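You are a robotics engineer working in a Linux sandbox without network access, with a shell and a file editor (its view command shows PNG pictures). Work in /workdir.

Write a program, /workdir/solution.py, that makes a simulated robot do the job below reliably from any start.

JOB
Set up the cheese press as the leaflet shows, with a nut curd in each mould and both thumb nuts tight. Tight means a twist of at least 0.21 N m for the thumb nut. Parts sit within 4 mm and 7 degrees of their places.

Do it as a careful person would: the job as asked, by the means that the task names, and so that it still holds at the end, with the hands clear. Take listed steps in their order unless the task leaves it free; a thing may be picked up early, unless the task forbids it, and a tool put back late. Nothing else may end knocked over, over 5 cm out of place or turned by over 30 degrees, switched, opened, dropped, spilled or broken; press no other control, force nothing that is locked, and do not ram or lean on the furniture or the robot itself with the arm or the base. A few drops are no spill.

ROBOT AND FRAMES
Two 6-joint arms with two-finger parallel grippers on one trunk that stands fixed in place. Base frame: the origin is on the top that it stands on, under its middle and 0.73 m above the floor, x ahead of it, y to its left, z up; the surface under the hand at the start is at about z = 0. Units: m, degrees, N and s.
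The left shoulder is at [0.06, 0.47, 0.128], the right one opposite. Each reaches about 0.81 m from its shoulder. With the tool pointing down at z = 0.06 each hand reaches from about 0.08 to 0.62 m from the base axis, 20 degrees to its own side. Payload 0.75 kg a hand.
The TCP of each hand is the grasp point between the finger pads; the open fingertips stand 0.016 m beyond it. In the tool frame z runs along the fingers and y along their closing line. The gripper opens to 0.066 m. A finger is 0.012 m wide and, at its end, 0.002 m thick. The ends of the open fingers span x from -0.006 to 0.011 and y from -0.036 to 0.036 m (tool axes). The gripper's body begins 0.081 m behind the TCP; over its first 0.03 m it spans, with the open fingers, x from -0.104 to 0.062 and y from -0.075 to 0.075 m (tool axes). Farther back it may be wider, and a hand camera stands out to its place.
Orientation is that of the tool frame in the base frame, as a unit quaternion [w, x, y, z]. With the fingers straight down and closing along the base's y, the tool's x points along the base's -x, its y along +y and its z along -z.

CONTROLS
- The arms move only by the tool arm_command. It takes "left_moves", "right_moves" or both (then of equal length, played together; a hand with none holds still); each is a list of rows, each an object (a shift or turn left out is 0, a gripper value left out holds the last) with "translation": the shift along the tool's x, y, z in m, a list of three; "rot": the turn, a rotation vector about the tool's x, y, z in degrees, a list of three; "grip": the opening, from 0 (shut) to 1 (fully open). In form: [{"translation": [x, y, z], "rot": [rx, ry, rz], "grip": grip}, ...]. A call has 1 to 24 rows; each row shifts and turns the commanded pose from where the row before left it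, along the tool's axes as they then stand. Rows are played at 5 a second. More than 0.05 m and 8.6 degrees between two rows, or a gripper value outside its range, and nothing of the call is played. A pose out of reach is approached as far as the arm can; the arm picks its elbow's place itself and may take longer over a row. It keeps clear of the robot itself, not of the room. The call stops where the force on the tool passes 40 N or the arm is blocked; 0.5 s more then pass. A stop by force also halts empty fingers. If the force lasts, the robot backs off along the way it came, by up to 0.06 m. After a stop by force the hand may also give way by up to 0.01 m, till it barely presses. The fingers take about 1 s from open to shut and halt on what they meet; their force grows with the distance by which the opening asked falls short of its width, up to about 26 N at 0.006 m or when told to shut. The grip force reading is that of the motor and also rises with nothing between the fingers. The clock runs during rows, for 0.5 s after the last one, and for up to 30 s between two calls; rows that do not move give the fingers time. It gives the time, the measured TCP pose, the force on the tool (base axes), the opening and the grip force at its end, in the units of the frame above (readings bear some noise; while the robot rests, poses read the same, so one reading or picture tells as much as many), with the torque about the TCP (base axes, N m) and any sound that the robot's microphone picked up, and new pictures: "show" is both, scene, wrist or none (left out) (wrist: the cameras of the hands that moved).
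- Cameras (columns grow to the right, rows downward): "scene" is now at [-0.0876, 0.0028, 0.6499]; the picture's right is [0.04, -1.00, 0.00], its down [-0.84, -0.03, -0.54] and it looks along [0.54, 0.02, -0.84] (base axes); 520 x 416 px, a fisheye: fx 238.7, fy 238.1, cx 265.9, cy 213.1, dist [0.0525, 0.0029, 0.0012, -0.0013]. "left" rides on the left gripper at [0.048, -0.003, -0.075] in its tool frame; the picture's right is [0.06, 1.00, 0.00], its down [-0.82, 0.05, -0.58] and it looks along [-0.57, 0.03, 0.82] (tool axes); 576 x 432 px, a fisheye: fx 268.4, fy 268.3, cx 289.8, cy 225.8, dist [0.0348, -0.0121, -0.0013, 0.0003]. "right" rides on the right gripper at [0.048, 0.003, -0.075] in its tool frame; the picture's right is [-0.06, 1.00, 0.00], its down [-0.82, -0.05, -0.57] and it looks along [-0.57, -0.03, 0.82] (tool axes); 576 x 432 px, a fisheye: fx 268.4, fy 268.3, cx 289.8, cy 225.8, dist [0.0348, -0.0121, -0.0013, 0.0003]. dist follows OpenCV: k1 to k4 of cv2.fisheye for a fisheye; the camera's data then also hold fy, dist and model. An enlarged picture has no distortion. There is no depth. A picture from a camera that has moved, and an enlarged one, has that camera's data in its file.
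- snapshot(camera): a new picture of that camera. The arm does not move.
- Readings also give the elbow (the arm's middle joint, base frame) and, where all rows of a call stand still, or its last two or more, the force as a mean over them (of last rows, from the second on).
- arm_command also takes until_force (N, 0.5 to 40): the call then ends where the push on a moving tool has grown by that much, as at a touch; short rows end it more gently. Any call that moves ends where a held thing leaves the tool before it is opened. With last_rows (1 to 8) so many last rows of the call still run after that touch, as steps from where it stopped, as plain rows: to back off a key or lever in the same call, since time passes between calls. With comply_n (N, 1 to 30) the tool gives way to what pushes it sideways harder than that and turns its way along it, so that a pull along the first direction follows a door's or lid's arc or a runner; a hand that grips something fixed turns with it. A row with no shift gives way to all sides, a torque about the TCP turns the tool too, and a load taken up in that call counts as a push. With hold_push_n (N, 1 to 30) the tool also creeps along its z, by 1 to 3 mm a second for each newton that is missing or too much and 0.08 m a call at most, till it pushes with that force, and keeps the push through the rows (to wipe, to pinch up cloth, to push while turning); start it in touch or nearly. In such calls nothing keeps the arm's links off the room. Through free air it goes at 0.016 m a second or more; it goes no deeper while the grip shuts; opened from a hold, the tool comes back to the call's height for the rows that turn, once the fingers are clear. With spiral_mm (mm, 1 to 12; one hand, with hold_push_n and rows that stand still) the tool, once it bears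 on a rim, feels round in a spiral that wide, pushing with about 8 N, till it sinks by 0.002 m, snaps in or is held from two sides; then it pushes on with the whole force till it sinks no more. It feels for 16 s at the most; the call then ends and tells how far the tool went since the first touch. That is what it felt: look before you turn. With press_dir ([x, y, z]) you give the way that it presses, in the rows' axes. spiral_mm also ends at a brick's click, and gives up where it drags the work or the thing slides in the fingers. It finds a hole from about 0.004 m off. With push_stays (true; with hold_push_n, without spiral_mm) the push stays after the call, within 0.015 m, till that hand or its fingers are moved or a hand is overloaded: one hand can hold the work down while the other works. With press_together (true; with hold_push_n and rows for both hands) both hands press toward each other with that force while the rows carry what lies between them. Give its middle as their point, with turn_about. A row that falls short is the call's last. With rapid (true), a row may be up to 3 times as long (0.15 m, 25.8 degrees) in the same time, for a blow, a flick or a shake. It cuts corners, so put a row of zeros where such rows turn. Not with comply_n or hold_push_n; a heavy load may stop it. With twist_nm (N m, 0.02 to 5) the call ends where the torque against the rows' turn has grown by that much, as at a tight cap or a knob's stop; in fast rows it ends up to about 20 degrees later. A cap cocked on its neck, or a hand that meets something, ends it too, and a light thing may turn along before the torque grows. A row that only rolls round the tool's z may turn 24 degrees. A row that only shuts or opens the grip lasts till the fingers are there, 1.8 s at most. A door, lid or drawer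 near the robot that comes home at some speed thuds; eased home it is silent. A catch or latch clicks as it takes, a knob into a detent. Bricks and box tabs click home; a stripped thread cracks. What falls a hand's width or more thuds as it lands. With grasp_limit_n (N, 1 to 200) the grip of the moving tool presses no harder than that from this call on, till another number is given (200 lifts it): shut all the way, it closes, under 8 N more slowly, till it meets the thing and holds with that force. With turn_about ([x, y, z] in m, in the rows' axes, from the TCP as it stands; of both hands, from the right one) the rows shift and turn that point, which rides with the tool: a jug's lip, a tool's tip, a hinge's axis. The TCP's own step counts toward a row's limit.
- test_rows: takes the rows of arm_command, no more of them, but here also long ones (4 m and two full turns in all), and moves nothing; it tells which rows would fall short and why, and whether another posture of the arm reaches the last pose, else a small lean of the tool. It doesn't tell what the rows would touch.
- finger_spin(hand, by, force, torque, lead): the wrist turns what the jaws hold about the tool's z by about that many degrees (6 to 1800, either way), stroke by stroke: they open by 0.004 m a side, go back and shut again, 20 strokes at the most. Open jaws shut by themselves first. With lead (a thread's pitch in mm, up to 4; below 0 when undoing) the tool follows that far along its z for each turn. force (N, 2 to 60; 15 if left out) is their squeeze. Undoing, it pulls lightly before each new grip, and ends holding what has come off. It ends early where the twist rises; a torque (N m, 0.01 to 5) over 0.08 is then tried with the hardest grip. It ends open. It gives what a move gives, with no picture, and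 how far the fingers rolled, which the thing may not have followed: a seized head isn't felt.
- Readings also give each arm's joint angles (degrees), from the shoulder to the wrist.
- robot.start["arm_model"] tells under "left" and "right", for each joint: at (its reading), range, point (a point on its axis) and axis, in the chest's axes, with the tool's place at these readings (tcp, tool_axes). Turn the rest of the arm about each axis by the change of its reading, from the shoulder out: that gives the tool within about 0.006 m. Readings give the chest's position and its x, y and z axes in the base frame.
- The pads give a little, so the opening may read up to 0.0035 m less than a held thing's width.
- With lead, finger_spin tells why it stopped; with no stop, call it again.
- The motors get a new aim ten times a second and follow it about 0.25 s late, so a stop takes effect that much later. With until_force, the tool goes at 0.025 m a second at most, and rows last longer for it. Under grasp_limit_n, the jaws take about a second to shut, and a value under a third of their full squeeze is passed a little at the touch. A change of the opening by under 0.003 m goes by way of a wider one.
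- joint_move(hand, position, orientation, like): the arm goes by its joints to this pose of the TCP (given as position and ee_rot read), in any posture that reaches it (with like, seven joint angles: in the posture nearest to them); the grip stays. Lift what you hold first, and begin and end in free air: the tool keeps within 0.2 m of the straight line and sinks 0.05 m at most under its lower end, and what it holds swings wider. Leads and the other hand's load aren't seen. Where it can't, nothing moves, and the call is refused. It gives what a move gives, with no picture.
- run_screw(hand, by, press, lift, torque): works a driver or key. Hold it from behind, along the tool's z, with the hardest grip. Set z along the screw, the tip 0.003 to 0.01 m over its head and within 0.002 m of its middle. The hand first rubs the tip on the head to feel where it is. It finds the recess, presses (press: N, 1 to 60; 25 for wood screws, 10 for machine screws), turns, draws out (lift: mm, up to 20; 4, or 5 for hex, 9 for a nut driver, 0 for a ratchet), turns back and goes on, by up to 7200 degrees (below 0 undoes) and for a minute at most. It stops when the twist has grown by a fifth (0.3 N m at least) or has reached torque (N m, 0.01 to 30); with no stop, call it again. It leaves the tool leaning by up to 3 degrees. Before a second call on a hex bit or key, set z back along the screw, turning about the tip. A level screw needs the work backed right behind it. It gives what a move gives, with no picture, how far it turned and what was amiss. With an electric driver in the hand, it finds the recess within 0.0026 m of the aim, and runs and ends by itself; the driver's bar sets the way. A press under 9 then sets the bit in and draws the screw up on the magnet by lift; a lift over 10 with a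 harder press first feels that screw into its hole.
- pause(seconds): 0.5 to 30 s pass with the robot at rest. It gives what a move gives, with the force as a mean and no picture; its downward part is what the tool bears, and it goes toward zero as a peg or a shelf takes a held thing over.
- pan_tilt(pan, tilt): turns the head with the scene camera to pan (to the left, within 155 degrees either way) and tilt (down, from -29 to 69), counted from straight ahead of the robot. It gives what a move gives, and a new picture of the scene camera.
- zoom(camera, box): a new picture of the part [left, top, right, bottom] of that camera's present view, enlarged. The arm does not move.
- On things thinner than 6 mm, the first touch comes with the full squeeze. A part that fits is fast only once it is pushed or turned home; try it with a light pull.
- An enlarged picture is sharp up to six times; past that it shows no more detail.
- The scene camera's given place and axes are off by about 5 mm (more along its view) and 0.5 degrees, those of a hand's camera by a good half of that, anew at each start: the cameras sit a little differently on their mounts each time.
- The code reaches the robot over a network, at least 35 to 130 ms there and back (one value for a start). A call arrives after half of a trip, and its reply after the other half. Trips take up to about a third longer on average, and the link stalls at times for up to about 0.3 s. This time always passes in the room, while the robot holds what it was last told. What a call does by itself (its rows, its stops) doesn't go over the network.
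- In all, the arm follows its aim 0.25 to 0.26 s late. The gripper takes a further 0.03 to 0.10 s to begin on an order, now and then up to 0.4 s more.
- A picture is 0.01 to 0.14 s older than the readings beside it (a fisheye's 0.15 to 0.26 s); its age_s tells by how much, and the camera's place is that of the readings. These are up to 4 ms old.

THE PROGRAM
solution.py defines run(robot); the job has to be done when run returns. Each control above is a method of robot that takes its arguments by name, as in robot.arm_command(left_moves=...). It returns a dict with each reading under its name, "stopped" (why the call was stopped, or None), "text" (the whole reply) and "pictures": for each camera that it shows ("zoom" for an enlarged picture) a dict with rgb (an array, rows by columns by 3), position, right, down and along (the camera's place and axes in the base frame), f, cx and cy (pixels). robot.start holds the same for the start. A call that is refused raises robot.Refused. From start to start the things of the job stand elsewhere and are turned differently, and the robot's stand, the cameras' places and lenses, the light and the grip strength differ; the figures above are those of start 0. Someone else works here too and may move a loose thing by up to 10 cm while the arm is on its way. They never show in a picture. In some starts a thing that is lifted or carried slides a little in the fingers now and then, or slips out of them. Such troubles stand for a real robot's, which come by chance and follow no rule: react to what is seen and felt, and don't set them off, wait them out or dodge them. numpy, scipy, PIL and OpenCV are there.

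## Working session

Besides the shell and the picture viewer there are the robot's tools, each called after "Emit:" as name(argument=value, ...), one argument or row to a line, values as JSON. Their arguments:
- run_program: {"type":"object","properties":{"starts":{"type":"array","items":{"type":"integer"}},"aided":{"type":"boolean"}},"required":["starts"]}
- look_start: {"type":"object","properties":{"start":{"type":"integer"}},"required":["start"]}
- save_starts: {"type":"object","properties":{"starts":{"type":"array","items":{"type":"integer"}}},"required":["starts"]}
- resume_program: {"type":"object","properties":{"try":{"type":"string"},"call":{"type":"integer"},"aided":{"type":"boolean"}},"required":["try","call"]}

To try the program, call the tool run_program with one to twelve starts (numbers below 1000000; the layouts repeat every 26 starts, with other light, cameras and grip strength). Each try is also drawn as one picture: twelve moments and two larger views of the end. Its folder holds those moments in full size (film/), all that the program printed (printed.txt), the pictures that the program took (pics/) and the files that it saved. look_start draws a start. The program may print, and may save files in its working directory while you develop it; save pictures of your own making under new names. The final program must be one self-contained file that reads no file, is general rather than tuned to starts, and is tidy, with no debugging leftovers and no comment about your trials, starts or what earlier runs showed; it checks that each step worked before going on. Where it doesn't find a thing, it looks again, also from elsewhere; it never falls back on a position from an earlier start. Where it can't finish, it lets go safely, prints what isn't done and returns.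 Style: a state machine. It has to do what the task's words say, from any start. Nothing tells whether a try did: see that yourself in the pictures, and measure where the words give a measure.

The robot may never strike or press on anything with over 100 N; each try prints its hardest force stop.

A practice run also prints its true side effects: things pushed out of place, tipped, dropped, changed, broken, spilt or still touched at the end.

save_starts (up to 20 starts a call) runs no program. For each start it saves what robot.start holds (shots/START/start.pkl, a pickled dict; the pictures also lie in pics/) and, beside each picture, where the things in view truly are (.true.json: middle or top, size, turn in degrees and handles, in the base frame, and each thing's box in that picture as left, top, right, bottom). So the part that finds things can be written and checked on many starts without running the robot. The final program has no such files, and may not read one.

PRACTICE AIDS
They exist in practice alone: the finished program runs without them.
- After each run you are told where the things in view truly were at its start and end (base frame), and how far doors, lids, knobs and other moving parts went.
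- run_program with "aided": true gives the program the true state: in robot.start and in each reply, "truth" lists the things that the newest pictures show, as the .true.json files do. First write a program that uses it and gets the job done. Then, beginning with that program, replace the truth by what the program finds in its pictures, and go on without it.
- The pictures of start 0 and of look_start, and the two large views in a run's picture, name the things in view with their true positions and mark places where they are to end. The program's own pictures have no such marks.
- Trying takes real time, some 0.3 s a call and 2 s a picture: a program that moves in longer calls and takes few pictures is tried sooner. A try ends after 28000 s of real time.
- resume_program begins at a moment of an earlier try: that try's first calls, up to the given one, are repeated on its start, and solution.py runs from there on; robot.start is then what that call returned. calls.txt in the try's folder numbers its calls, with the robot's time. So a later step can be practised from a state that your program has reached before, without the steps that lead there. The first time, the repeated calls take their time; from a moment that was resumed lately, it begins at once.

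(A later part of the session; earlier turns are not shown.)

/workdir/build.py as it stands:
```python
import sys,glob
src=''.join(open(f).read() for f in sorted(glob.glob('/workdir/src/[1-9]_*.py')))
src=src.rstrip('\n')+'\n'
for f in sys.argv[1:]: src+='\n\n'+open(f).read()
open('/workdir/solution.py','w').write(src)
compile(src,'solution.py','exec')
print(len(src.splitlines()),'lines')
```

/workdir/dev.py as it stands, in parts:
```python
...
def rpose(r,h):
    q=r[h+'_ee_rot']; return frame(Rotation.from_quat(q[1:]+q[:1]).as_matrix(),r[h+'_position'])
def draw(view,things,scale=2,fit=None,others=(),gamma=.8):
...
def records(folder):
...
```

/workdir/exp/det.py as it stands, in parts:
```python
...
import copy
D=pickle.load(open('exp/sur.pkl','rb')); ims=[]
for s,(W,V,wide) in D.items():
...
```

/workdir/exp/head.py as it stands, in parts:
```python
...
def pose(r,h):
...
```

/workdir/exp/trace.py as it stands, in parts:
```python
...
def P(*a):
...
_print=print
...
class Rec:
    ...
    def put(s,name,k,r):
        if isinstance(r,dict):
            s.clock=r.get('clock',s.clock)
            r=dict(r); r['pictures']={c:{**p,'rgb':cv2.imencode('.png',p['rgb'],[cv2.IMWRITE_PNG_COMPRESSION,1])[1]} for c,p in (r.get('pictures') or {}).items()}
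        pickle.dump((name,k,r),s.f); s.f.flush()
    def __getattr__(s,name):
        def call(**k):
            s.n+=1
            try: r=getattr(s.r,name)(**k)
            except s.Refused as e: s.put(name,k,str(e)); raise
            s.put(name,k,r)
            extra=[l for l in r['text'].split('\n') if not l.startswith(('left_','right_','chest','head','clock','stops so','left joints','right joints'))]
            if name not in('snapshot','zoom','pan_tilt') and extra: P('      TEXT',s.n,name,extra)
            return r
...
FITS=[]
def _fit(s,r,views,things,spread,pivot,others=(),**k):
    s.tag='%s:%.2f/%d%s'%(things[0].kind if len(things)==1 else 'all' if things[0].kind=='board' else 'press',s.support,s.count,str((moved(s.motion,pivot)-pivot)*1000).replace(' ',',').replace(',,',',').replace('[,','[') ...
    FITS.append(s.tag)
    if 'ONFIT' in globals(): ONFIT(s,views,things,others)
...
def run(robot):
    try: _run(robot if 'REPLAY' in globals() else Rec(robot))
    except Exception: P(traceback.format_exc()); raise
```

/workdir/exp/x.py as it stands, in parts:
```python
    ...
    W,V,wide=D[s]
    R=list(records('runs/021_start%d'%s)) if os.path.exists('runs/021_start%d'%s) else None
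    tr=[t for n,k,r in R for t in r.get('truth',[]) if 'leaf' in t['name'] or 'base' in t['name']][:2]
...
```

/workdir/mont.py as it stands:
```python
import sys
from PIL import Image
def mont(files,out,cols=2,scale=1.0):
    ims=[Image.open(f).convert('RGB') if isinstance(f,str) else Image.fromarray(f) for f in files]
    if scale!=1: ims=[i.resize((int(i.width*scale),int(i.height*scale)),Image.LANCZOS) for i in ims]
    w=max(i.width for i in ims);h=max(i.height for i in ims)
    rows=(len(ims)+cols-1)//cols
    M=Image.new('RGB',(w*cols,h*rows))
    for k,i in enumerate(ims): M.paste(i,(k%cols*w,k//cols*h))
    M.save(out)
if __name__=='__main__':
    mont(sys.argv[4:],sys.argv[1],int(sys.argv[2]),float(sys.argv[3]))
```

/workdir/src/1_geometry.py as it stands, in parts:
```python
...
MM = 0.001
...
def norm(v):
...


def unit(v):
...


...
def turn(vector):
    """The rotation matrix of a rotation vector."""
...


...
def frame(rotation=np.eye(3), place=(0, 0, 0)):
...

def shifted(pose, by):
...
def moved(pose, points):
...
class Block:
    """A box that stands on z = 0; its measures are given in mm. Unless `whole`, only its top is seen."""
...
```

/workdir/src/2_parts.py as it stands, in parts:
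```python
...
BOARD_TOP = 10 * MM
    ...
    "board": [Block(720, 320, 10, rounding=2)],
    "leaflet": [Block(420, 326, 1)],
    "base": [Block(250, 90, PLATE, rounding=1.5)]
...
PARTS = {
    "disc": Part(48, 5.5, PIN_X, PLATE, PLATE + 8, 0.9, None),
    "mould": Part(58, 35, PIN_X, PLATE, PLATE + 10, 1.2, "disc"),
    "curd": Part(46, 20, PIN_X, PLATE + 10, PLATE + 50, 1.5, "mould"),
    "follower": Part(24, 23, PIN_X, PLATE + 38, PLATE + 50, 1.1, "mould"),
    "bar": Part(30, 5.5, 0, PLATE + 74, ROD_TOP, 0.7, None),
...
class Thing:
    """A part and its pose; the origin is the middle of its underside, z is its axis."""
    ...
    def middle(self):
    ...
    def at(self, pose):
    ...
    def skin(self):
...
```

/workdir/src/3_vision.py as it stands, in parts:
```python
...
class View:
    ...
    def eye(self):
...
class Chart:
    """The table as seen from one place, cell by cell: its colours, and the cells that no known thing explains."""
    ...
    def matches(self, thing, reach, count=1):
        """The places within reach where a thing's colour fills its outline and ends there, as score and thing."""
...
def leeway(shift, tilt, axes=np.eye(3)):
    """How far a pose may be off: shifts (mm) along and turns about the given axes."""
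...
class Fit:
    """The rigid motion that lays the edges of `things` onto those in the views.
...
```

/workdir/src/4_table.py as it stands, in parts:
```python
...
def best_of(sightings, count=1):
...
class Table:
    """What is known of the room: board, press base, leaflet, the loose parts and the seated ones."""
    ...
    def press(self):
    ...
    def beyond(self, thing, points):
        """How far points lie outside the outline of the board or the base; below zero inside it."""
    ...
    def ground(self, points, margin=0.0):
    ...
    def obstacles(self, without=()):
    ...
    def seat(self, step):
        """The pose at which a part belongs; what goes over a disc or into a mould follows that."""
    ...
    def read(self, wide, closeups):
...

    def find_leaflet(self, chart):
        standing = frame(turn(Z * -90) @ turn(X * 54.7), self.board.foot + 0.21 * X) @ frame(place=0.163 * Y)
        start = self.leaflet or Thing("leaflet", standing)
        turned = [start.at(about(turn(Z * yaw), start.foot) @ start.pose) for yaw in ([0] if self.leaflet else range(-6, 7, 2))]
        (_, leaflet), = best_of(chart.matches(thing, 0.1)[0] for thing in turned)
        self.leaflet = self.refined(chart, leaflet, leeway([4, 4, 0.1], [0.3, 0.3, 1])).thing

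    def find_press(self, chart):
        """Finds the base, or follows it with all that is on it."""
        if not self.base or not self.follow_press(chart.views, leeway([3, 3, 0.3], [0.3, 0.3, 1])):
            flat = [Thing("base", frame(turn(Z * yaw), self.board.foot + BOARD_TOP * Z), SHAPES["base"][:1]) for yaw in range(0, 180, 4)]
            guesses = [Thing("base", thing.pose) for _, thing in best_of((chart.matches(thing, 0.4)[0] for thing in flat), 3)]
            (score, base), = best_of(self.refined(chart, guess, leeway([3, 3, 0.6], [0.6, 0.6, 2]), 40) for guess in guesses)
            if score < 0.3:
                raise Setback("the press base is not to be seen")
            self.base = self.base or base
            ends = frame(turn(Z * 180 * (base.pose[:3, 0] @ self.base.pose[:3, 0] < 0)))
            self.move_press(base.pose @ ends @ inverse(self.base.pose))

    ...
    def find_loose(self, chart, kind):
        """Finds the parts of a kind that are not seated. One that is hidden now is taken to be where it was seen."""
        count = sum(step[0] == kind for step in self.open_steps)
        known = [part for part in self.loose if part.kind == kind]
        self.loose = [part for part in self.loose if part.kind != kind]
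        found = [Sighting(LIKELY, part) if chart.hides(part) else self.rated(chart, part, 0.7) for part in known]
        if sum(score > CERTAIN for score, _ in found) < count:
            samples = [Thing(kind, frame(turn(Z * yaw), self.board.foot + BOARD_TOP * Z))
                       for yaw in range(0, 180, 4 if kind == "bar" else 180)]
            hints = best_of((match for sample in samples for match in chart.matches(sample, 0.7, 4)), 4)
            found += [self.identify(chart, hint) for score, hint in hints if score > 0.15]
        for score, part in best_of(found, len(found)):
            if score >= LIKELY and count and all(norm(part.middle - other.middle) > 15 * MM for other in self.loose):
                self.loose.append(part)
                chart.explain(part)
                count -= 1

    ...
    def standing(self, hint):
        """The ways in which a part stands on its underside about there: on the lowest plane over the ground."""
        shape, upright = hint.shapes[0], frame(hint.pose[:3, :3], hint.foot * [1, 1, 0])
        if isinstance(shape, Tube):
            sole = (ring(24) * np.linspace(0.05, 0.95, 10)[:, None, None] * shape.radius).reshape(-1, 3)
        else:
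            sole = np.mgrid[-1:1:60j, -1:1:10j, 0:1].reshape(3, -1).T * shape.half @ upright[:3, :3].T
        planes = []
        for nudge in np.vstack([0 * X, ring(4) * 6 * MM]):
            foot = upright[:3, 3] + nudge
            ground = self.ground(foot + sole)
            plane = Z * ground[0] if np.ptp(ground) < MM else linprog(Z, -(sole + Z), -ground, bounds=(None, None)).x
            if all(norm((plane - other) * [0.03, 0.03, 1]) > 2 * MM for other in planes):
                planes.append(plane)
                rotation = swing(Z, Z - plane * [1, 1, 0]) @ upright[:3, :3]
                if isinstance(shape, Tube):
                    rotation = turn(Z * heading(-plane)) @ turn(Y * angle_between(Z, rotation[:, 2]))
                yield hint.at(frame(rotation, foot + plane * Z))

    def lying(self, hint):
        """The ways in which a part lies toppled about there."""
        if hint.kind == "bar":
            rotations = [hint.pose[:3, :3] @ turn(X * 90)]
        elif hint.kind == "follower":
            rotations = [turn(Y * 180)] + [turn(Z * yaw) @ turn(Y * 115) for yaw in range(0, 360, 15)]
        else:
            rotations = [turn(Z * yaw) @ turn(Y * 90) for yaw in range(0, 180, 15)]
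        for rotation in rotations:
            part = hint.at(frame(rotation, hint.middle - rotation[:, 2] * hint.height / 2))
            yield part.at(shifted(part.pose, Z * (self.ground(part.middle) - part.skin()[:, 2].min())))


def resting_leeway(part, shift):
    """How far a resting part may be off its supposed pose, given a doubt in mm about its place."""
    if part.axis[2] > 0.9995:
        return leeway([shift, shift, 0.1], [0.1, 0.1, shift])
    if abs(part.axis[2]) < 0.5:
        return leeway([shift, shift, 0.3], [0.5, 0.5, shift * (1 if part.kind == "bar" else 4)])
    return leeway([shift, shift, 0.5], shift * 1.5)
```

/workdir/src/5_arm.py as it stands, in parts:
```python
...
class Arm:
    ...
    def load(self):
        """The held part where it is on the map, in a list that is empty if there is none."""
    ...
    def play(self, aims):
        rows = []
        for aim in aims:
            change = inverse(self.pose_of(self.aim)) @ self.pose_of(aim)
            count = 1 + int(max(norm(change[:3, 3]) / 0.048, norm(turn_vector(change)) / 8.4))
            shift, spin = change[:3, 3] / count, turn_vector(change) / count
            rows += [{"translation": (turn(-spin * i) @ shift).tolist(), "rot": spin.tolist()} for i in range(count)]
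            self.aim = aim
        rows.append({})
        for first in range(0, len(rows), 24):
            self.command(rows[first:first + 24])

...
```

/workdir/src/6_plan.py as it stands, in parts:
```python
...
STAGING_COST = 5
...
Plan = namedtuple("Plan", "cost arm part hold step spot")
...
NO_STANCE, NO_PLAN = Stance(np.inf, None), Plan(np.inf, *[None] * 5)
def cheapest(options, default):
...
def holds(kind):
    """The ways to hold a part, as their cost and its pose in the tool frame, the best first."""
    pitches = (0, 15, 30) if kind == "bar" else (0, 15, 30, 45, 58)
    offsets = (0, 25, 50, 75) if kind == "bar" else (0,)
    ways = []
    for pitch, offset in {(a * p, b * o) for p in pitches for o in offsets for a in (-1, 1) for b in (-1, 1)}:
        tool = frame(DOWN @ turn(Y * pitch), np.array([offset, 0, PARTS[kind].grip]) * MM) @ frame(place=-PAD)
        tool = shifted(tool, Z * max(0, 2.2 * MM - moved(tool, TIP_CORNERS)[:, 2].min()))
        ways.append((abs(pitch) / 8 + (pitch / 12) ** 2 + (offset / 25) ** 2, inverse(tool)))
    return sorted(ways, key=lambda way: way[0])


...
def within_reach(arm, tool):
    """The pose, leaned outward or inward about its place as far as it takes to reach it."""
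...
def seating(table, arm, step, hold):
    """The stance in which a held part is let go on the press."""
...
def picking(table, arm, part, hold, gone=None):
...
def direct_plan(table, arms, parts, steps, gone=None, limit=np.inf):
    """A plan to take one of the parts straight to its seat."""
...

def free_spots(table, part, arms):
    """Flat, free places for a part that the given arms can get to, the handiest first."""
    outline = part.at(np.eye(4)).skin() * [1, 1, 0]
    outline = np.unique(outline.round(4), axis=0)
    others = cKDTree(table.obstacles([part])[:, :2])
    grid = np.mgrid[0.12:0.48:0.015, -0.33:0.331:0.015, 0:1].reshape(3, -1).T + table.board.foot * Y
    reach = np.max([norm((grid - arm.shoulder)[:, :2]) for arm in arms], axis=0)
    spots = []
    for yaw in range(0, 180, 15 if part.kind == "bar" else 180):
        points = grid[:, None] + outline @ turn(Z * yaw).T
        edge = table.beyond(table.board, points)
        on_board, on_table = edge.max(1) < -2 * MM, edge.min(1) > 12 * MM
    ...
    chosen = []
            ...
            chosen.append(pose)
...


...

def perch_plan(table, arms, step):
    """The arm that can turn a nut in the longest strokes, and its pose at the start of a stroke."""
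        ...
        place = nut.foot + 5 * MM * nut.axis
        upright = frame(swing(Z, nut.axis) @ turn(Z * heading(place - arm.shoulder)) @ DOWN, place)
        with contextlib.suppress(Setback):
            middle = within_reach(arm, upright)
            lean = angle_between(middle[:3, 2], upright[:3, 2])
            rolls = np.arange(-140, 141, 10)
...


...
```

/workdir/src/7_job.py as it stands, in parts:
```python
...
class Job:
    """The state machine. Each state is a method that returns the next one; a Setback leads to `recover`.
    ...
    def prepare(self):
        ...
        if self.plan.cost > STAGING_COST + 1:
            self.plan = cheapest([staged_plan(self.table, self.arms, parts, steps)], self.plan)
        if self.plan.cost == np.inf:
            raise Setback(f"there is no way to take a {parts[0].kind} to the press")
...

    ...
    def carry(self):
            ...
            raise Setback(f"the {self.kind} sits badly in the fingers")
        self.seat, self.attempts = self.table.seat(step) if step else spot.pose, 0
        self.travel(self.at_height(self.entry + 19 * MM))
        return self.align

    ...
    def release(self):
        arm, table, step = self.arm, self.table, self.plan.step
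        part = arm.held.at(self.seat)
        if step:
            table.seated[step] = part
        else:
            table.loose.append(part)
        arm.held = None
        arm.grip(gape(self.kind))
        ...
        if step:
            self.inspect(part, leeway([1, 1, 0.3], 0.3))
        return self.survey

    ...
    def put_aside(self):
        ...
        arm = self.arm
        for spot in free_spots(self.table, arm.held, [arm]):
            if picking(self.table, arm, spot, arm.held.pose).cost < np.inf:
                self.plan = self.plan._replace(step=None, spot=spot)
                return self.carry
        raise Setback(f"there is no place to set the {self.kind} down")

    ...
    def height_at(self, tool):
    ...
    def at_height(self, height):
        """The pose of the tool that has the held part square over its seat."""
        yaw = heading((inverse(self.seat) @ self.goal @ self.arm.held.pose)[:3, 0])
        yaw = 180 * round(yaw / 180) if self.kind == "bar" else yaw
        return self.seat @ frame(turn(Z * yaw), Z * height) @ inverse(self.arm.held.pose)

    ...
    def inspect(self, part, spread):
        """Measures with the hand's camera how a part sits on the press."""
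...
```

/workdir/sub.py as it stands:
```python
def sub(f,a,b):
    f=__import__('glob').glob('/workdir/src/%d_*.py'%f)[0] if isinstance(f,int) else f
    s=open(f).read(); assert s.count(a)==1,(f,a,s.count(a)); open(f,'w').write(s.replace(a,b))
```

```bash
cd /workdir && python3 - <<'E'
from sub import sub
s=open('src/4_table.py').read()
a=s.index("    def find_leaflet("); b=s.index("    def find_press(")
s=s[:a]+'''    def find_leaflet(self, chart):
        guesses = [frame(turn(Z * yaw) @ turn(X * 54.7), self.board.foot + 0.21 * X) @ frame(place=0.163 * Y) for yaw in range(-94, -85, 2)]
        (_, self.leaflet), = best_of(chart.matches(Thing("leaflet", pose), 0.12)[0] for pose in guesses)

'''+s[b:]
open('src/4_table.py','w').write(s)
sub(2,"Block(420, 326, 1)","Block(432, 326, 1)")
E
python3 -c "ONLY=(26,29,35);exec(open('exp/det.py').read())"; python3 build.py exp/trace.py
```

```text
26 6.3s 13 z -0.9 [-0.14 -0.21] base 0.2 9.5 leaf [625. -81. 133.] ['disc 2.0mm 0/0 s0.00', 'mould 1.5mm 0/0 s0.00', 'nut 1.9mm 0/0 s0.00', 'nut 3.0mm 1/15 s0.00']
29 5.6s 13 z -0.3 [-0.06 -0.08] base 0.7 8.8 leaf [634. -13. 133.] ['base 2.6mm -0/1 s0.00', 'curd 0.1mm -2/17 s0.00']
35 6.2s 13 z -0.5 [ 0.12 -0.12] base 0.8 8.7 leaf [625. -10. 133.] ['base 3.5mm -0/1 s0.00', 'mould 1.6mm 0/0 s0.00']
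1718 lines
```

Emit:
run_program(
  starts=[26,28],
)

```text
start 26: the program crashed; ended at 9 s after 11 calls; force stops 0; side effects: none; picture: runs/022_start26/film.png
truly, at the start (base frame, m): press base middle [0.244, -0.188, 0.083], turned -100.0 degrees; drain disc middle [0.209, 0.179, 0.015], turned 125.0 degrees; drain disc middle [0.31, -0.369, 0.015], turned 46.0 degrees; cheese mould middle [0.418, 0.256, 0.035], turned -14.0 degrees; cheese mould middle [0.527, -0.401, 0.025], turned 159.0 degrees; nut curd middle [0.294, 0.003, 0.024], turned -63.0 degrees; nut curd middle [0.204, -0.019, 0.024], turned -178.0 degrees; wooden follower middle [0.373, 0.183, 0.028], turned 84.0 degrees; wooden follower middle [0.207, -0.44, 0.028], turned -165.0 degrees; press spring middle [0.459, -0.044, 0.022], turned 65.0 degrees; press spring middle [0.398, -0.402, 0.022], turned 111.0 degrees; cross bar middle [0.41, -0.067, 0.016], turned 91.0 degrees; thumb nut middle [0.311, 0.247, 0.018], turned -25.0 degrees; thumb nut middle [0.34, -0.474, 0.01], turned -155.0 degrees; green prep board middle [0.342, -0.102, 0.005], turned -91.0 degrees; leaflet middle [0.624, -0.084, 0.133], turned -90.0 degrees
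truly, at the end (base frame, m): press base middle [0.244, -0.188, 0.083], turned -100.0 degrees; drain disc middle [0.209, 0.179, 0.015], turned 125.0 degrees; drain disc middle [0.31, -0.369, 0.015], turned 46.0 degrees; cheese mould middle [0.418, 0.256, 0.035], turned -14.0 degrees; cheese mould middle [0.527, -0.401, 0.025], turned 159.0 degrees; nut curd middle [0.294, 0.003, 0.024], turned -63.0 degrees; nut curd middle [0.204, -0.019, 0.024], turned -178.0 degrees; wooden follower middle [0.373, 0.183, 0.028], turned 84.0 degrees; wooden follower middle [0.207, -0.44, 0.028], turned -165.0 degrees; press spring middle [0.459, -0.044, 0.022], turned 65.0 degrees; press spring middle [0.398, -0.402, 0.022], turned 111.0 degrees; cross bar middle [0.41, -0.067, 0.016], turned 91.0 degrees; thumb nut middle [0.311, 0.247, 0.018], turned -25.0 degrees; thumb nut middle [0.34, -0.474, 0.01], turned -155.0 degrees; cream cloth middle [0.357, 0.4, 0.009], its own corners [[0.234, 0.305, 0.001], [0.241, 0.456, 0.001], [0.479, 0.5, 0.001], [0.478, 0.34, 0.001]], 43% lying open; red cloth middle [0.339, -0.614, 0.005], its own corners [[0.474, -0.544, 0.001], [0.467, -0.689, 0.001], [0.217, -0.715, 0.001], [0.209, -0.578, 0.001]], 56% lying open
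Traceback (most recent call last):
  File "solution.py", line 1717, in run
    try: _run(robot if 'REPLAY' in globals() else Rec(robot))
         ~~~~^^^^^^^^^^^^^^^^^^^^^^^^^^^^^^^^^^^^^^^^^^^^^^^^
  File "solution.py", line 1636, in run
    Job(robot).run()
    ~~~~~~~~~~~~~~^^
  File "solution.py", line 1258, in run
    state = state()
  File "solution.py", line 1672, in g
    r=f(s,*a,**k)
  File "solution.py", line 1270, in begin
    self.table.survey()
    ~~~~~~~~~~~~~~~~~^^
  File "solution.py", line 1672, in g
    r=f(s,*a,**k)
  File "solution.py", line 687, in survey
    self.read(wide, [wide.zoom(self.robot, wide.project(X * x) + (column, 0))
    ~~~~~~~~~^^^^^^^^^^^^^^^^^^^^^^^^^^^^^^^^^^^^^^^^^^^^^^^^^^^^^^^^^^^^^^^^
  File "solution.py", line 698, in read
    self.board = self.refined(chart, self.board, leeway([2, 2, 0.01], [0.001, 0.001, 0.3])).thing
                 ~~~~~~~~~~~~^^^^^^^^^^^^^^^^^^^^^^^^^^^^^^^^^^^^^^^^^^^^^^^^^^^^^^^^^^^^^^
  File "solution.py", line 716, in refined
    fit = Fit(chart.views, [thing], spread, thing.middle if thing.kind in PARTS else thing.foot, others, starts)
  File "solution.py", line 1673, in g
    if after: after(s,r,*a,**k)
              ~~~~~^^^^^^^^^^^^
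TypeError: _fit() takes from 6 to 7 positional arguments but 8 were given

start 28: the program crashed; ended at 10 s after 11 calls; force stops 0; side effects: none; picture: runs/022_start28/film.png
truly, at the start (base frame, m): press base middle [0.298, -0.059, 0.083], turned -91.0 degrees; drain disc middle [0.136, 0.12, 0.005], turned 21.0 degrees; drain disc middle [0.282, -0.338, 0.015], turned 115.0 degrees; cheese mould middle [0.429, 0.157, 0.035], turned 109.0 degrees; cheese mould middle [0.405, -0.406, 0.035], turned 124.0 degrees; nut curd middle [0.349, 0.226, 0.024], turned 14.0 degrees; nut curd middle [0.172, -0.125, 0.021], turned 62.0 degrees; wooden follower middle [0.282, 0.274, 0.028], turned 172.0 degrees; wooden follower middle [0.205, -0.304, 0.028], turned -14.0 degrees; press spring middle [0.289, 0.141, 0.022], turned -127.0 degrees; press spring middle [0.163, -0.016, 0.008], turned -91.0 degrees; cross bar middle [0.418, -0.062, 0.016], turned -91.0 degrees; thumb nut middle [0.497, 0.291, 0.018], turned -75.0 degrees; thumb nut middle [0.47, -0.141, 0.018], turned -3.0 degrees; green prep board middle [0.343, -0.06, 0.005], turned -91.0 degrees; leaflet middle [0.629, -0.019, 0.133], turned -89.0 degrees
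truly, at the end (base frame, m): press base middle [0.298, -0.059, 0.083], turned -91.0 degrees; drain disc middle [0.136, 0.12, 0.005], turned 21.0 degrees; drain disc middle [0.282, -0.338, 0.015], turned 115.0 degrees; cheese mould middle [0.429, 0.157, 0.035], turned 109.0 degrees; cheese mould middle [0.405, -0.406, 0.035], turned 124.0 degrees; nut curd middle [0.349, 0.226, 0.024], turned 14.0 degrees; nut curd middle [0.172, -0.125, 0.021], turned 62.0 degrees; wooden follower middle [0.282, 0.274, 0.028], turned 172.0 degrees; wooden follower middle [0.205, -0.304, 0.028], turned -14.0 degrees; press spring middle [0.289, 0.141, 0.022], turned -127.0 degrees; press spring middle [0.163, -0.016, 0.008], turned -91.0 degrees; cross bar middle [0.418, -0.062, 0.016], turned -91.0 degrees; thumb nut middle [0.497, 0.291, 0.018], turned -75.0 degrees; thumb nut middle [0.47, -0.141, 0.018], turned -3.0 degrees; cream cloth middle [0.357, 0.45, 0.009], its own corners [[0.234, 0.355, 0.001], [0.241, 0.506, 0.001], [0.479, 0.551, 0.001], [0.478, 0.39, 0.001]], 43% lying open; red cloth middle [0.34, -0.564, 0.005], its own corners [[0.475, -0.494, 0.001], [0.468, -0.639, 0.001], [0.217, -0.665, 0.001], [0.21, -0.528, 0.001]], 56% lying open
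Traceback (most recent call last):
  File "solution.py", line 1717, in run
    try: _run(robot if 'REPLAY' in globals() else Rec(robot))
         ~~~~^^^^^^^^^^^^^^^^^^^^^^^^^^^^^^^^^^^^^^^^^^^^^^^^
  File "solution.py", line 1636, in run
    Job(robot).run()
    ~~~~~~~~~~~~~~^^
  File "solution.py", line 1258, in run
    state = state()
  File "solution.py", line 1672, in g
    r=f(s,*a,**k)
  File "solution.py", line 1270, in begin
    self.table.survey()
    ~~~~~~~~~~~~~~~~~^^
  File "solution.py", line 1672, in g
    r=f(s,*a,**k)
  File "solution.py", line 687, in survey
    self.read(wide, [wide.zoom(self.robot, wide.project(X * x) + (column, 0))
    ~~~~~~~~~^^^^^^^^^^^^^^^^^^^^^^^^^^^^^^^^^^^^^^^^^^^^^^^^^^^^^^^^^^^^^^^^
  File "solution.py", line 698, in read
    self.board = self.refined(chart, self.board, leeway([2, 2, 0.01], [0.001, 0.001, 0.3])).thing
                 ~~~~~~~~~~~~^^^^^^^^^^^^^^^^^^^^^^^^^^^^^^^^^^^^^^^^^^^^^^^^^^^^^^^^^^^^^^
  File "solution.py", line 716, in refined
    fit = Fit(chart.views, [thing], spread, thing.middle if thing.kind in PARTS else thing.foot, others, starts)
  File "solution.py", line 1673, in g
    if after: after(s,r,*a,**k)
              ~~~~~^^^^^^^^^^^^
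TypeError: _fit() takes from 6 to 7 positional arguments but 8 were given
```

```bash
cd /workdir && python3 - <<'E'
from sub import sub
sub('exp/trace.py',"others=(),**k):","others=(),*a,**k):")
sub('exp/trace.py',"except Exception: P(traceback.format_exc()); raise","except Exception as e: P(traceback.format_exc()); _print('CRASH',repr(e)); raise SystemExit(1)")
E
cat > exp/mock.py <<'E'
# smoke test of the state machine: ideal arm, no vision
exec(open('dev.py').read())
D=pickle.load(open('exp/sur.pkl','rb')); S=globals().get('S',26)
R0=list(records('runs/021_start%d'%S)); W,V0,wide0=D[S]
def _init(s,views,things,spread,pivot,others=(),starts=0,spacing=0): s.motion=np.eye(4); s.support=.7; s.count=99; s.variance=spread@spread.T/50; s.strain=0
Fit.__init__=_init
colour_match=lambda *a:.9
def _survey(T):
    if not T.board:
        T.board=[w for w in W if w.kind=='board'][0]; T.base=[w for w in W if w.kind=='base'][0]; T.overview=wide0; T.find_leaflet(Chart(wide0,V0)); T.loose=[w for w in W if w.kind in PARTS]
    if 'ONSURVEY' in globals(): ONSURVEY(T)
Table.survey=_survey
class Mock:
    class Refused(Exception): pass
    def __init__(s):
        s.start=R0[0][2]; s.p={h:rpose(s.start,h) for h in('left','right')}; s.w={'left':.066,'right':.066}; s.t=0; s.turned=Counter()
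    def reply(s,tq=0):
        r=dict(s.start,text='',stopped=None,clock=s.t,pictures={})
        for h,p in s.p.items():
            q=Rotation.from_matrix(p[:3,:3]).as_quat(); r.update({h+'_position':p[:3,3].tolist(),h+'_ee_rot':[q[3],*q[:3]],h+'_width':s.w[h],h+'_torque':[0,0,tq]})
        return r
    def arm_command(s,**k):
        import json; json.dumps(k); tq=.03
        for h in s.p:
            rows=k.get(h+'_moves',[]); assert len(rows)<=24
            for row in rows:
                rot=np.array(row.get('rot',[0,0,0.])); tr=np.array(row.get('translation',[0,0,0.])); assert norm(tr)<=.05 and (norm(rot)<=8.6 or norm(rot)<=24 and not rot[:2].any())
                s.p[h]=s.p[h]@frame(turn(rot),tr); s.t+=.2
                if 'grip' in row:
                    assert 0<=row['grip']<=1
                    s.w[h]=row['grip']*.066 or PARTS[J.plan.step[0] if J.plan.step else J.kind].width*MM-.001
                if isinstance(J.plan,Perch) and s.w[h]<.032: s.turned[J.plan.step]+=rot[2]; tq=.03+max(0,s.turned[J.plan.step]-2060)*.004
        s.t+=.6; r=s.reply(tq)
        if 'ONCMD' in globals(): ONCMD(s,r,k)
        return r
    def snapshot(s,camera): return dict(s.reply(),pictures={camera:[r for n,k,r in R0 if n=='snapshot' and k['camera']==camera][0]['pictures'][camera]})
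    def zoom(s,camera,box): return dict(s.reply(),pictures=[r for n,k,r in R0 if n=='zoom'][0]['pictures'])
_ji=Job.__init__
def ji(s,r):
    global J; J=s; _ji(s,r)
Job.__init__=ji
LOGNAME='/tmp/mock.txt'; os.chdir('/tmp')
exec(open('/workdir/exp/trace.py').read()); Rec.put=lambda s,n,k,r:setattr(s,'clock',r['clock'])
run(Mock())
E
time python3 -c "S=28;exec(open('exp/mock.py').read())"; grep '^==\|!!\|stroke\|left nut' /tmp/mock.txt | cut -c1-220; tail -12 /tmp/mock.txt | cut -c1-200
```

```text
Setback in prepare: there is no way to take a spring to the press
Setback in prepare: there is no way to take a spring to the press
Setback in prepare: there is no way to take a spring to the press
Setback in prepare: there is no way to take a spring to the press
Setback in prepare: there is no way to take a spring to the press
Not done: a spring is not on the press.
Not done: a nut is not on the press.
Not done: a nut is not on the press.
Not done: a thumb nut is not tight.
Not done: a thumb nut is not tight.
== disc ('disc', 1) right cost 0.2 at [ 282.6 -338.2   10. ] tilt 0 pitch 0 x 3 spot None
== disc ('disc', -1) left cost 0.2 at [135.7 120.1  -0. ] tilt 0 pitch 0 x 3 spot None
== mould ('mould', -1) right cost -0.4 at [ 405.6 -406.4   10. ] tilt 0 pitch 0 x 3 spot None
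== mould ('mould', 1) left cost 3.3 at [429.3 157.4  10. ] tilt 0 pitch 15 x 12 spot None
== curd ('curd', -1) left cost -0.6 at [348.5 225.5  10. ] tilt 0 pitch 0 x 3 spot None
== curd ('curd', 1) right cost 0.1 at [ 177.2 -124.8    8.2] tilt 22 pitch 0 x 3 spot None
== follower ('follower', -1) left cost -0.7 at [282.3 274.   10. ] tilt 0 pitch 0 x 3 spot None
== follower ('follower', 1) right cost -0.7 at [ 205.1 -303.7   10. ] tilt 0 pitch 0 x 3 spot None
== bar ('bar', 0) right cost 0.1 at [418.1 -61.6  10. ] tilt 0 pitch 0 x 3 spot None
== spring ('spring', -1) left cost -0.6 at [288.7 140.9  10. ] tilt 0 pitch 0 x 3 spot None
!! Setback in prepare: there is no way to take a spring to the press
!! Setback in prepare: there is no way to take a spring to the press
!! Setback in prepare: there is no way to take a spring to the press
!! Setback in prepare: there is no way to take a spring to the press
!! Setback in prepare: there is no way to take a spring to the press
!! Not done: a spring is not on the press.
!! Not done: a nut is not on the press.
!! Not done: a nut is not on the press.
!! Not done: a thumb nut is not tight.
!! Not done: a thumb nut is not tight.
[349 423s] survey
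   map 3 of 3 []
!! Setback in prepare: there is no way to take a spring to the press
[349 423s] recover
[349 423s] survey
   map 3 of 3 []
[349 423s] finish
!! Not done: a spring is not on the press.
!! Not done: a nut is not on the press.
!! Not done: a nut is not on the press.
!! Not done: a thumb nut is not tight.
!! Not done: a thumb nut is not tight.
real	0m18.103s
user	0m17.920s
sys	0m0.452s
```

```bash
cd /workdir && python3 - <<'E'
from sub import sub
s=open('src/4_table.py').read()
a=s.index("    def lying("); b=s.index("def resting_leeway(")
s=s[:a]+'''    def lying(self, hint):
        """The ways in which a part lies on its side about there."""
        place = np.r_[hint.middle[:2], self.ground(hint.middle)]
        return [part.at(shifted(part.pose, place)) for part in toppled(hint.kind, 15)]


def upright(kind, yaw_step):
    """A part standing over the origin, in each of its turns that differ."""
    return [Thing(kind, frame(turn(Z * yaw))) for yaw in range(0, 180, yaw_step if kind == "bar" else 180)]


def toppled(kind, yaw_step):
    """A round part lying on its side over the origin, in each of its turns that differ."""
    tilt, yaws = {"follower": (115, 360), "bar": (0, 0)}.get(kind, (90, 180))
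    parts = [Thing(kind, frame(turn(Z * yaw) @ turn(Y * tilt))) for yaw in range(0, yaws, yaw_step)]
    return [part.at(shifted(part.pose, -np.r_[part.middle[:2], part.skin()[:, 2].min()])) for part in parts]


'''+s[b:]
s=s.replace('''            samples = [Thing(kind, frame(turn(Z * yaw), self.board.foot + BOARD_TOP * Z))
                       for yaw in range(0, 180, 4 if kind == "bar" else 180)]
''','''            samples = [part.at(shifted(part.pose, self.board.foot + BOARD_TOP * Z)) for part in upright(kind, 4)]
''').replace("shape, upright = hint.shapes[0], frame(hint.pose[:3, :3], hint.foot * [1, 1, 0])","shape, flat = hint.shapes[0], frame(hint.pose[:3, :3], hint.foot * [1, 1, 0])").replace("upright[:3,","flat[:3,")
open('src/4_table.py','w').write(s)
s=open('src/6_plan.py').read()
a=s.index("def free_spots("); b=s.index("def perch_plan(")
s=s[:a]+'''def free_spots(table, samples, arms, gone=None):
    """Flat, free places for a part, turned like one of the samples, that the arms can get to; the handiest first."""
    others = cKDTree(table.obstacles([gone])[:, :2])
    grid = np.mgrid[0.12:0.48:0.015, -0.33:0.331:0.015, 0:1].reshape(3, -1).T + table.board.foot * Y
    reach = np.max([norm((grid - arm.shoulder)[:, :2]) for arm in arms], axis=0)
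    spots = []
    for sample in samples:
        points = grid[:, None] + np.unique((sample.skin() * [1, 1, 0]).round(4), axis=0)
        edge = table.beyond(table.board, points)
        on_board, on_table = edge.max(1) < -2 * MM, edge.min(1) > 12 * MM
        gap = others.query(points[..., :2], distance_upper_bound=0.1)[0].min(1)
        cost = 40 * np.maximum(np.abs(reach - 0.4) - 0.08, 0) + np.interp(gap, [0, 0.045, 0.1], [4, 0.4, 0]) + on_table
        cost -= np.abs(unit((grid - arms[0].shoulder) * [1, 1, 0]) @ sample.axis)
        spots += [(cost[i], sample.at(shifted(sample.pose, grid[i] + Z * BOARD_TOP * on_board[i])))
                  for i in np.flatnonzero((on_board | on_table) & (gap > 12 * MM) & (edge.max(1) < 0.1))]
    chosen = []
    for _, spot in sorted(spots, key=lambda option: option[0]):
        if len(chosen) < 6 and all(norm(spot.middle - other.middle) > 0.025 for other in chosen):
            chosen.append(spot)
    return chosen


def staged_plan(table, arms, parts, steps, posture):
    """A plan to set a part down on a free spot, from where either arm can take it to the press."""
    best = NO_PLAN
    takers = [arm for arm in arms if any(seating(table, arm, step, holds(step[0])[0][1]).cost < 20 for step in steps)]
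    for part, arm in itertools.product(parts, arms):
        picks = ((cost + picking(table, arm, part, hold).cost, hold) for cost, hold in holds(part.kind))
        picks = list(itertools.islice((pick for pick in picks if pick[0] < best.cost), 2))
        for spot in free_spots(table, posture(part.kind, 15), [arm] if arm in takers else arms, part) if picks else []:
            for cost, hold in picks:
                cost += picking(table, arm, spot, hold, part).cost
                if cost + 1 < best.cost:
                    cost += direct_plan(table, arms, [spot], steps, part, best.cost - cost).cost
                    best = cheapest([Plan(cost, arm, part, hold, None, spot)], best)
    return best._replace(cost=best.cost + STAGING_COST)


'''+s[b:]
s=s.replace("upright = frame(swing","square = frame(swing").replace("within_reach(arm, upright)","within_reach(arm, square)").replace("upright[:3, 2]","square[:3, 2]").replace("(0, 15, 30, 45, 58)","(0, 15, 30, 45, 58, 90)")
open('src/6_plan.py','w').write(s)
sub(7,'''staged_plan(self.table, self.arms, parts, steps)], self.plan)
''','''staged_plan(self.table, self.arms, parts, steps, upright)], self.plan)
        if self.plan.cost == np.inf:
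            self.plan = staged_plan(self.table, self.arms, parts, steps, toppled)
''')
sub(7,'''        for spot in free_spots(self.table, arm.held, [arm]):
            if picking(self.table, arm, spot, arm.held.pose).cost < np.inf:
                self.plan = self.plan._replace(step=None, spot=spot)
                return self.carry
''','''        for posture in (upright, toppled):
            for spot in free_spots(self.table, posture(self.kind, 15), [arm]):
                if picking(self.table, arm, spot, arm.held.pose).cost < np.inf:
                    self.plan = self.plan._replace(step=None, spot=spot)
                    return self.carry
''')
# seat frame for spots: level frame under the part's final place
sub(7,'''        self.seat, self.attempts = self.table.seat(step) if step else spot.pose, 0
''','''        self.seat = self.table.seat(step) if step else frame(place=moved(self.goal, arm.held.foot))
        self.attempts = 0
''')
sub(7,'''        """The pose of the tool that has the held part square over its seat."""
''','''        """The pose of the tool that has the held part square over its seat."""
        if not self.plan.step:
            return shifted(self.goal, Z * (height - self.height_at(self.goal)))
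''')
sub(7,'''        part = arm.held.at(self.seat)
        if step:
            table.seated[step] = part
        else:
            table.loose.append(part)
''','''        if step:
            table.seated[step] = arm.held.at(self.seat)
        else:
            table.loose.append(self.plan.spot)
''')
sub(7,"self.inspect(part, leeway([1, 1, 0.3], 0.3))","self.inspect(table.seated[step], leeway([1, 1, 0.3], 0.3))")
E
for S in 28 26 29 33; do python3 -c "S=$S;exec(open('exp/mock.py').read())" | tail -3; grep '^==\|!!\|left nut' /tmp/mock.txt | cut -c1-220 | tail -n +9 | head -14; done; grep -A12 Traceback /tmp/mock.txt; grep 'stroke [0-9]' /tmp/mock.txt | tail -5
```

```text
The press is set up and both thumb nuts are tight.
== bar ('bar', 0) right cost 0.1 at [418.1 -61.6  10. ] tilt 0 pitch 0 x 3 spot None
== spring ('spring', -1) left cost -0.6 at [288.7 140.9  10. ] tilt 0 pitch 0 x 3 spot None
== spring None right cost 92.1 at [174.5 -15.5   7.9] tilt 91 pitch 90 x -13 spot [ 349.6 -306.    18.3]
== spring ('spring', 1) right cost 19.8 at [ 349.6 -306.    18.3] tilt 90 pitch 45 x 14 spot None
== nut ('nut', -1) left cost -0.7 at [496.8 291.1  10. ] tilt 0 pitch 0 x 3 spot None
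== nut ('nut', 1) right cost -0.3 at [ 470.  -141.5   10. ] tilt 0 pitch 0 x 3 spot None
== perch ('nut', -1) left stroke 280 lean 0 [ -60.8   26.7   65.2   -0.    86.8 -140. ]
   left nut at [-100.     0.   127.5] all:0.70/99[0.,0.,0.] press:0.70/99[0.,0.,0.] nut:0.70/99[0.,0.,0.]
== perch ('nut', 1) right stroke 280 lean 0 [  52.7    6.6   95.4   -0.    76.7 -140. ]
   left nut at [100.   -0.  126.9] all:0.70/99[0.,0.,0.] press:0.70/99[0.,0.,0.] nut:0.70/99[0.,0.,0.]
== perch ('nut', -1) left stroke 280 lean 0 [ -60.8   26.8   66.3   -0.    85.5 -140. ]
   left nut at [-100.     0.   126.9] all:0.70/99[0.,0.,0.] press:0.70/99[0.,0.,0.] nut:0.70/99[0.,0.,0.]
!! The press is set up and both thumb nuts are tight.
The press is set up and both thumb nuts are tight.
== follower ('follower', 1) right cost 0.1 at [ 206.9 -439.8   10. ] tilt 0 pitch 0 x 3 spot None
== follower None left cost 3.9 at [372.8 182.7  10. ] tilt 0 pitch 0 x 3 spot [135.    3.1   0. ]
== follower ('follower', -1) right cost -0.2 at [135.    3.1   0. ] tilt 0 pitch 0 x 3 spot None
== bar ('bar', 0) right cost 0.9 at [409.9 -67.   10. ] tilt 0 pitch 0 x -22 spot None
== spring ('spring', 1) right cost -0.8 at [ 398.1 -402.6   10. ] tilt 0 pitch 0 x 3 spot None
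== spring ('spring', -1) right cost 1.6 at [459.7 -44.1  10. ] tilt 0 pitch 0 x 3 spot None
== nut ('nut', 1) right cost -0.5 at [ 340.5 -472.1    2.9] tilt 15 pitch 0 x 3 spot None
== nut ('nut', -1) left cost 3.0 at [311.2 247.   10. ] tilt 0 pitch 15 x 5 spot None
== perch ('nut', -1) right stroke 280 lean 0 [  62.1   14.    85.    -0.    79.7 -140. ]
   left nut at [-100.     0.   127.5] all:0.70/99[0.,0.,0.] press:0.70/99[0.,0.,0.] nut:0.70/99[0.,0.,0.]
== perch ('nut', 1) right stroke 280 lean 0 [  47.6  -19.6  124.5   -0.    74.1 -140. ]
   left nut at [100.   -0.  126.9] all:0.70/99[0.,0.,0.] press:0.70/99[0.,0.,0.] nut:0.70/99[0.,0.,0.]
== perch ('nut', -1) right stroke 280 lean 0 [  62.1   14.2   86.    -0.    78.5 -140. ]
   left nut at [-100.     0.   126.9] all:0.70/99[0.,0.,0.] press:0.70/99[0.,0.,0.] nut:0.70/99[0.,0.,0.]
The press is set up and both thumb nuts are tight.
== follower ('follower', 1) right cost -0.5 at [165.1  16.   -0. ] tilt 0 pitch 0 x 3 spot None
== follower None left cost 4.3 at [393.9 358.1   6.8] tilt 19 pitch 0 x 3 spot [225.    5.1  10. ]
== follower ('follower', -1) right cost -0.3 at [225.    5.1  10. ] tilt 0 pitch 0 x 3 spot None
== bar None left cost 5.0 at [463.2  83.   10. ] tilt 0 pitch 0 x 3 spot [315.    5.1  10. ]
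== bar ('bar', 0) right cost -0.0 at [315.    5.1  10. ] tilt 0 pitch 0 x 3 spot None
== spring ('spring', 1) right cost 3.1 at [502.4 -80.   10. ] tilt 0 pitch 15 x -1 spot None
== spring ('spring', -1) left cost 20.4 at [183.  249.9   8. ] tilt 90 pitch 45 x 14 spot None
== nut ('nut', 1) right cost -0.8 at [ 377.4 -287.3   10. ] tilt 0 pitch 0 x 3 spot None
== nut None left cost 4.0 at [286.2 314.4  10. ] tilt 0 pitch 0 x 3 spot [210.    5.1  10. ]
== nut ('nut', -1) right cost -0.3 at [210.    5.1  10. ] tilt 0 pitch 0 x 3 spot None
== perch ('nut', -1) right stroke 280 lean 1 [  52.7   18.2   79.2   -0.6   80.5 -139.7]
   left nut at [-100.     0.   127.5] all:0.70/99[0.,0.,0.] press:0.70/99[0.,0.,0.] nut:0.70/99[0.,0.,0.]
== perch ('nut', 1) right stroke 280 lean 1 [  76.7   -3.3  109.1   -0.9   72.6 -139.2]
   left nut at [100.    0.  126.9] all:0.70/99[0.,0.,0.] press:0.70/99[0.,0.,0.] nut:0.70/99[0.,0.,0.]
The press is set up and both thumb nuts are tight.
== follower None left cost 4.0 at [324.  206.8  10. ] tilt 0 pitch 0 x 3 spot [225.   -4.9  10. ]
== follower ('follower', 1) right cost -0.1 at [225.   -4.9  10. ] tilt 0 pitch 0 x 3 spot None
== bar ('bar', 0) right cost -0.0 at [ 477.2 -127.2   10. ] tilt 0 pitch 0 x 3 spot None
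== spring ('spring', -1) right cost -0.5 at [ 482.3 -326.7   10. ] tilt 0 pitch 0 x 3 spot None
== spring ('spring', 1) left cost 20.2 at [405.1 259.3   8.3] tilt 90 pitch 45 x -8 spot None
== nut ('nut', -1) right cost -0.7 at [ 462.2 -435.3   10. ] tilt 0 pitch 0 x 3 spot None
== nut None left cost 4.8 at [180.3 200.3   2.4] tilt 15 pitch 0 x 3 spot [210.   -4.9  10. ]
== nut ('nut', 1) right cost 0.0 at [210.   -4.9  10. ] tilt 0 pitch 0 x 3 spot None
== perch ('nut', -1) right stroke 280 lean 0 [  58.8   -9.2  114.6   -0.    73.6 -140. ]
   left nut at [-100.     0.   127.5] all:0.70/99[0.,0.,0.] press:0.70/99[0.,0.,0.] nut:0.70/99[0.,0.,0.]
== perch ('nut', 1) right stroke 280 lean 0 [  51.6   27.7   63.4    0.    87.5 -140. ]
   left nut at [100.   -0.  126.9] all:0.70/99[0.,0.,0.] press:0.70/99[0.,0.,0.] nut:0.70/99[0.,0.,0.]
== perch ('nut', -1) right stroke 280 lean 0 [  58.8   -8.9  115.5   -0.    72.3 -140. ]
   left nut at [-100.     0.   126.9] all:0.70/99[0.,0.,0.] press:0.70/99[0.,0.,0.] nut:0.70/99[0.,0.,0.]
   stroke 594 280:0.03/30 -280:0.03/43 tool [ 0.7  0.1 16.1]
   stroke 597 273:0.03/30 -273:0.03/43 tool [ 0.7  0.1 16.1]
   stroke 622 3:0.03/43 3:0.03/43 3:0.03/43 3:0.03/43 3:0.03/43 3:0.03/43 -18:0.03/43 18:0.03/30 18:0.03/30 18:0.03/30 18:0.03/30 18:0.03/30 18:0.03/30 18:0.09/30 18:0.17/30 15:0.23/30 8:0.26/30 5:0.28/30 4:0.30/30 4:0.31/30 3:0.32/30 3:0.33/30 -185:0.03/43 tool [ 0.8  0.1 16.1]
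== perch ('nut', -1) right stroke 280 lean 0 [  58.8   -8.9  115.5   -0.    72.3 -140. ]
   stroke 663 3:0.03/47 3:0.03/47 3:0.03/47 3:0.03/47 3:0.03/47 3:0.03/47 -18:0.03/47 18:0.03/30 18:0.03/30 18:0.03/30 18:0.03/30 18:0.03/30 18:0.03/30 18:0.09/30 18:0.17/30 15:0.23/30 8:0.26/30 5:0.28/30 4:0.30/30 4:0.31/30 3:0.32/30 3:0.33/30 -185:0.03/43 tool [ 1.2  0.4 10.7]
```

```bash
cd /workdir && python3 build.py exp/trace.py
```

```text
1726 lines
```

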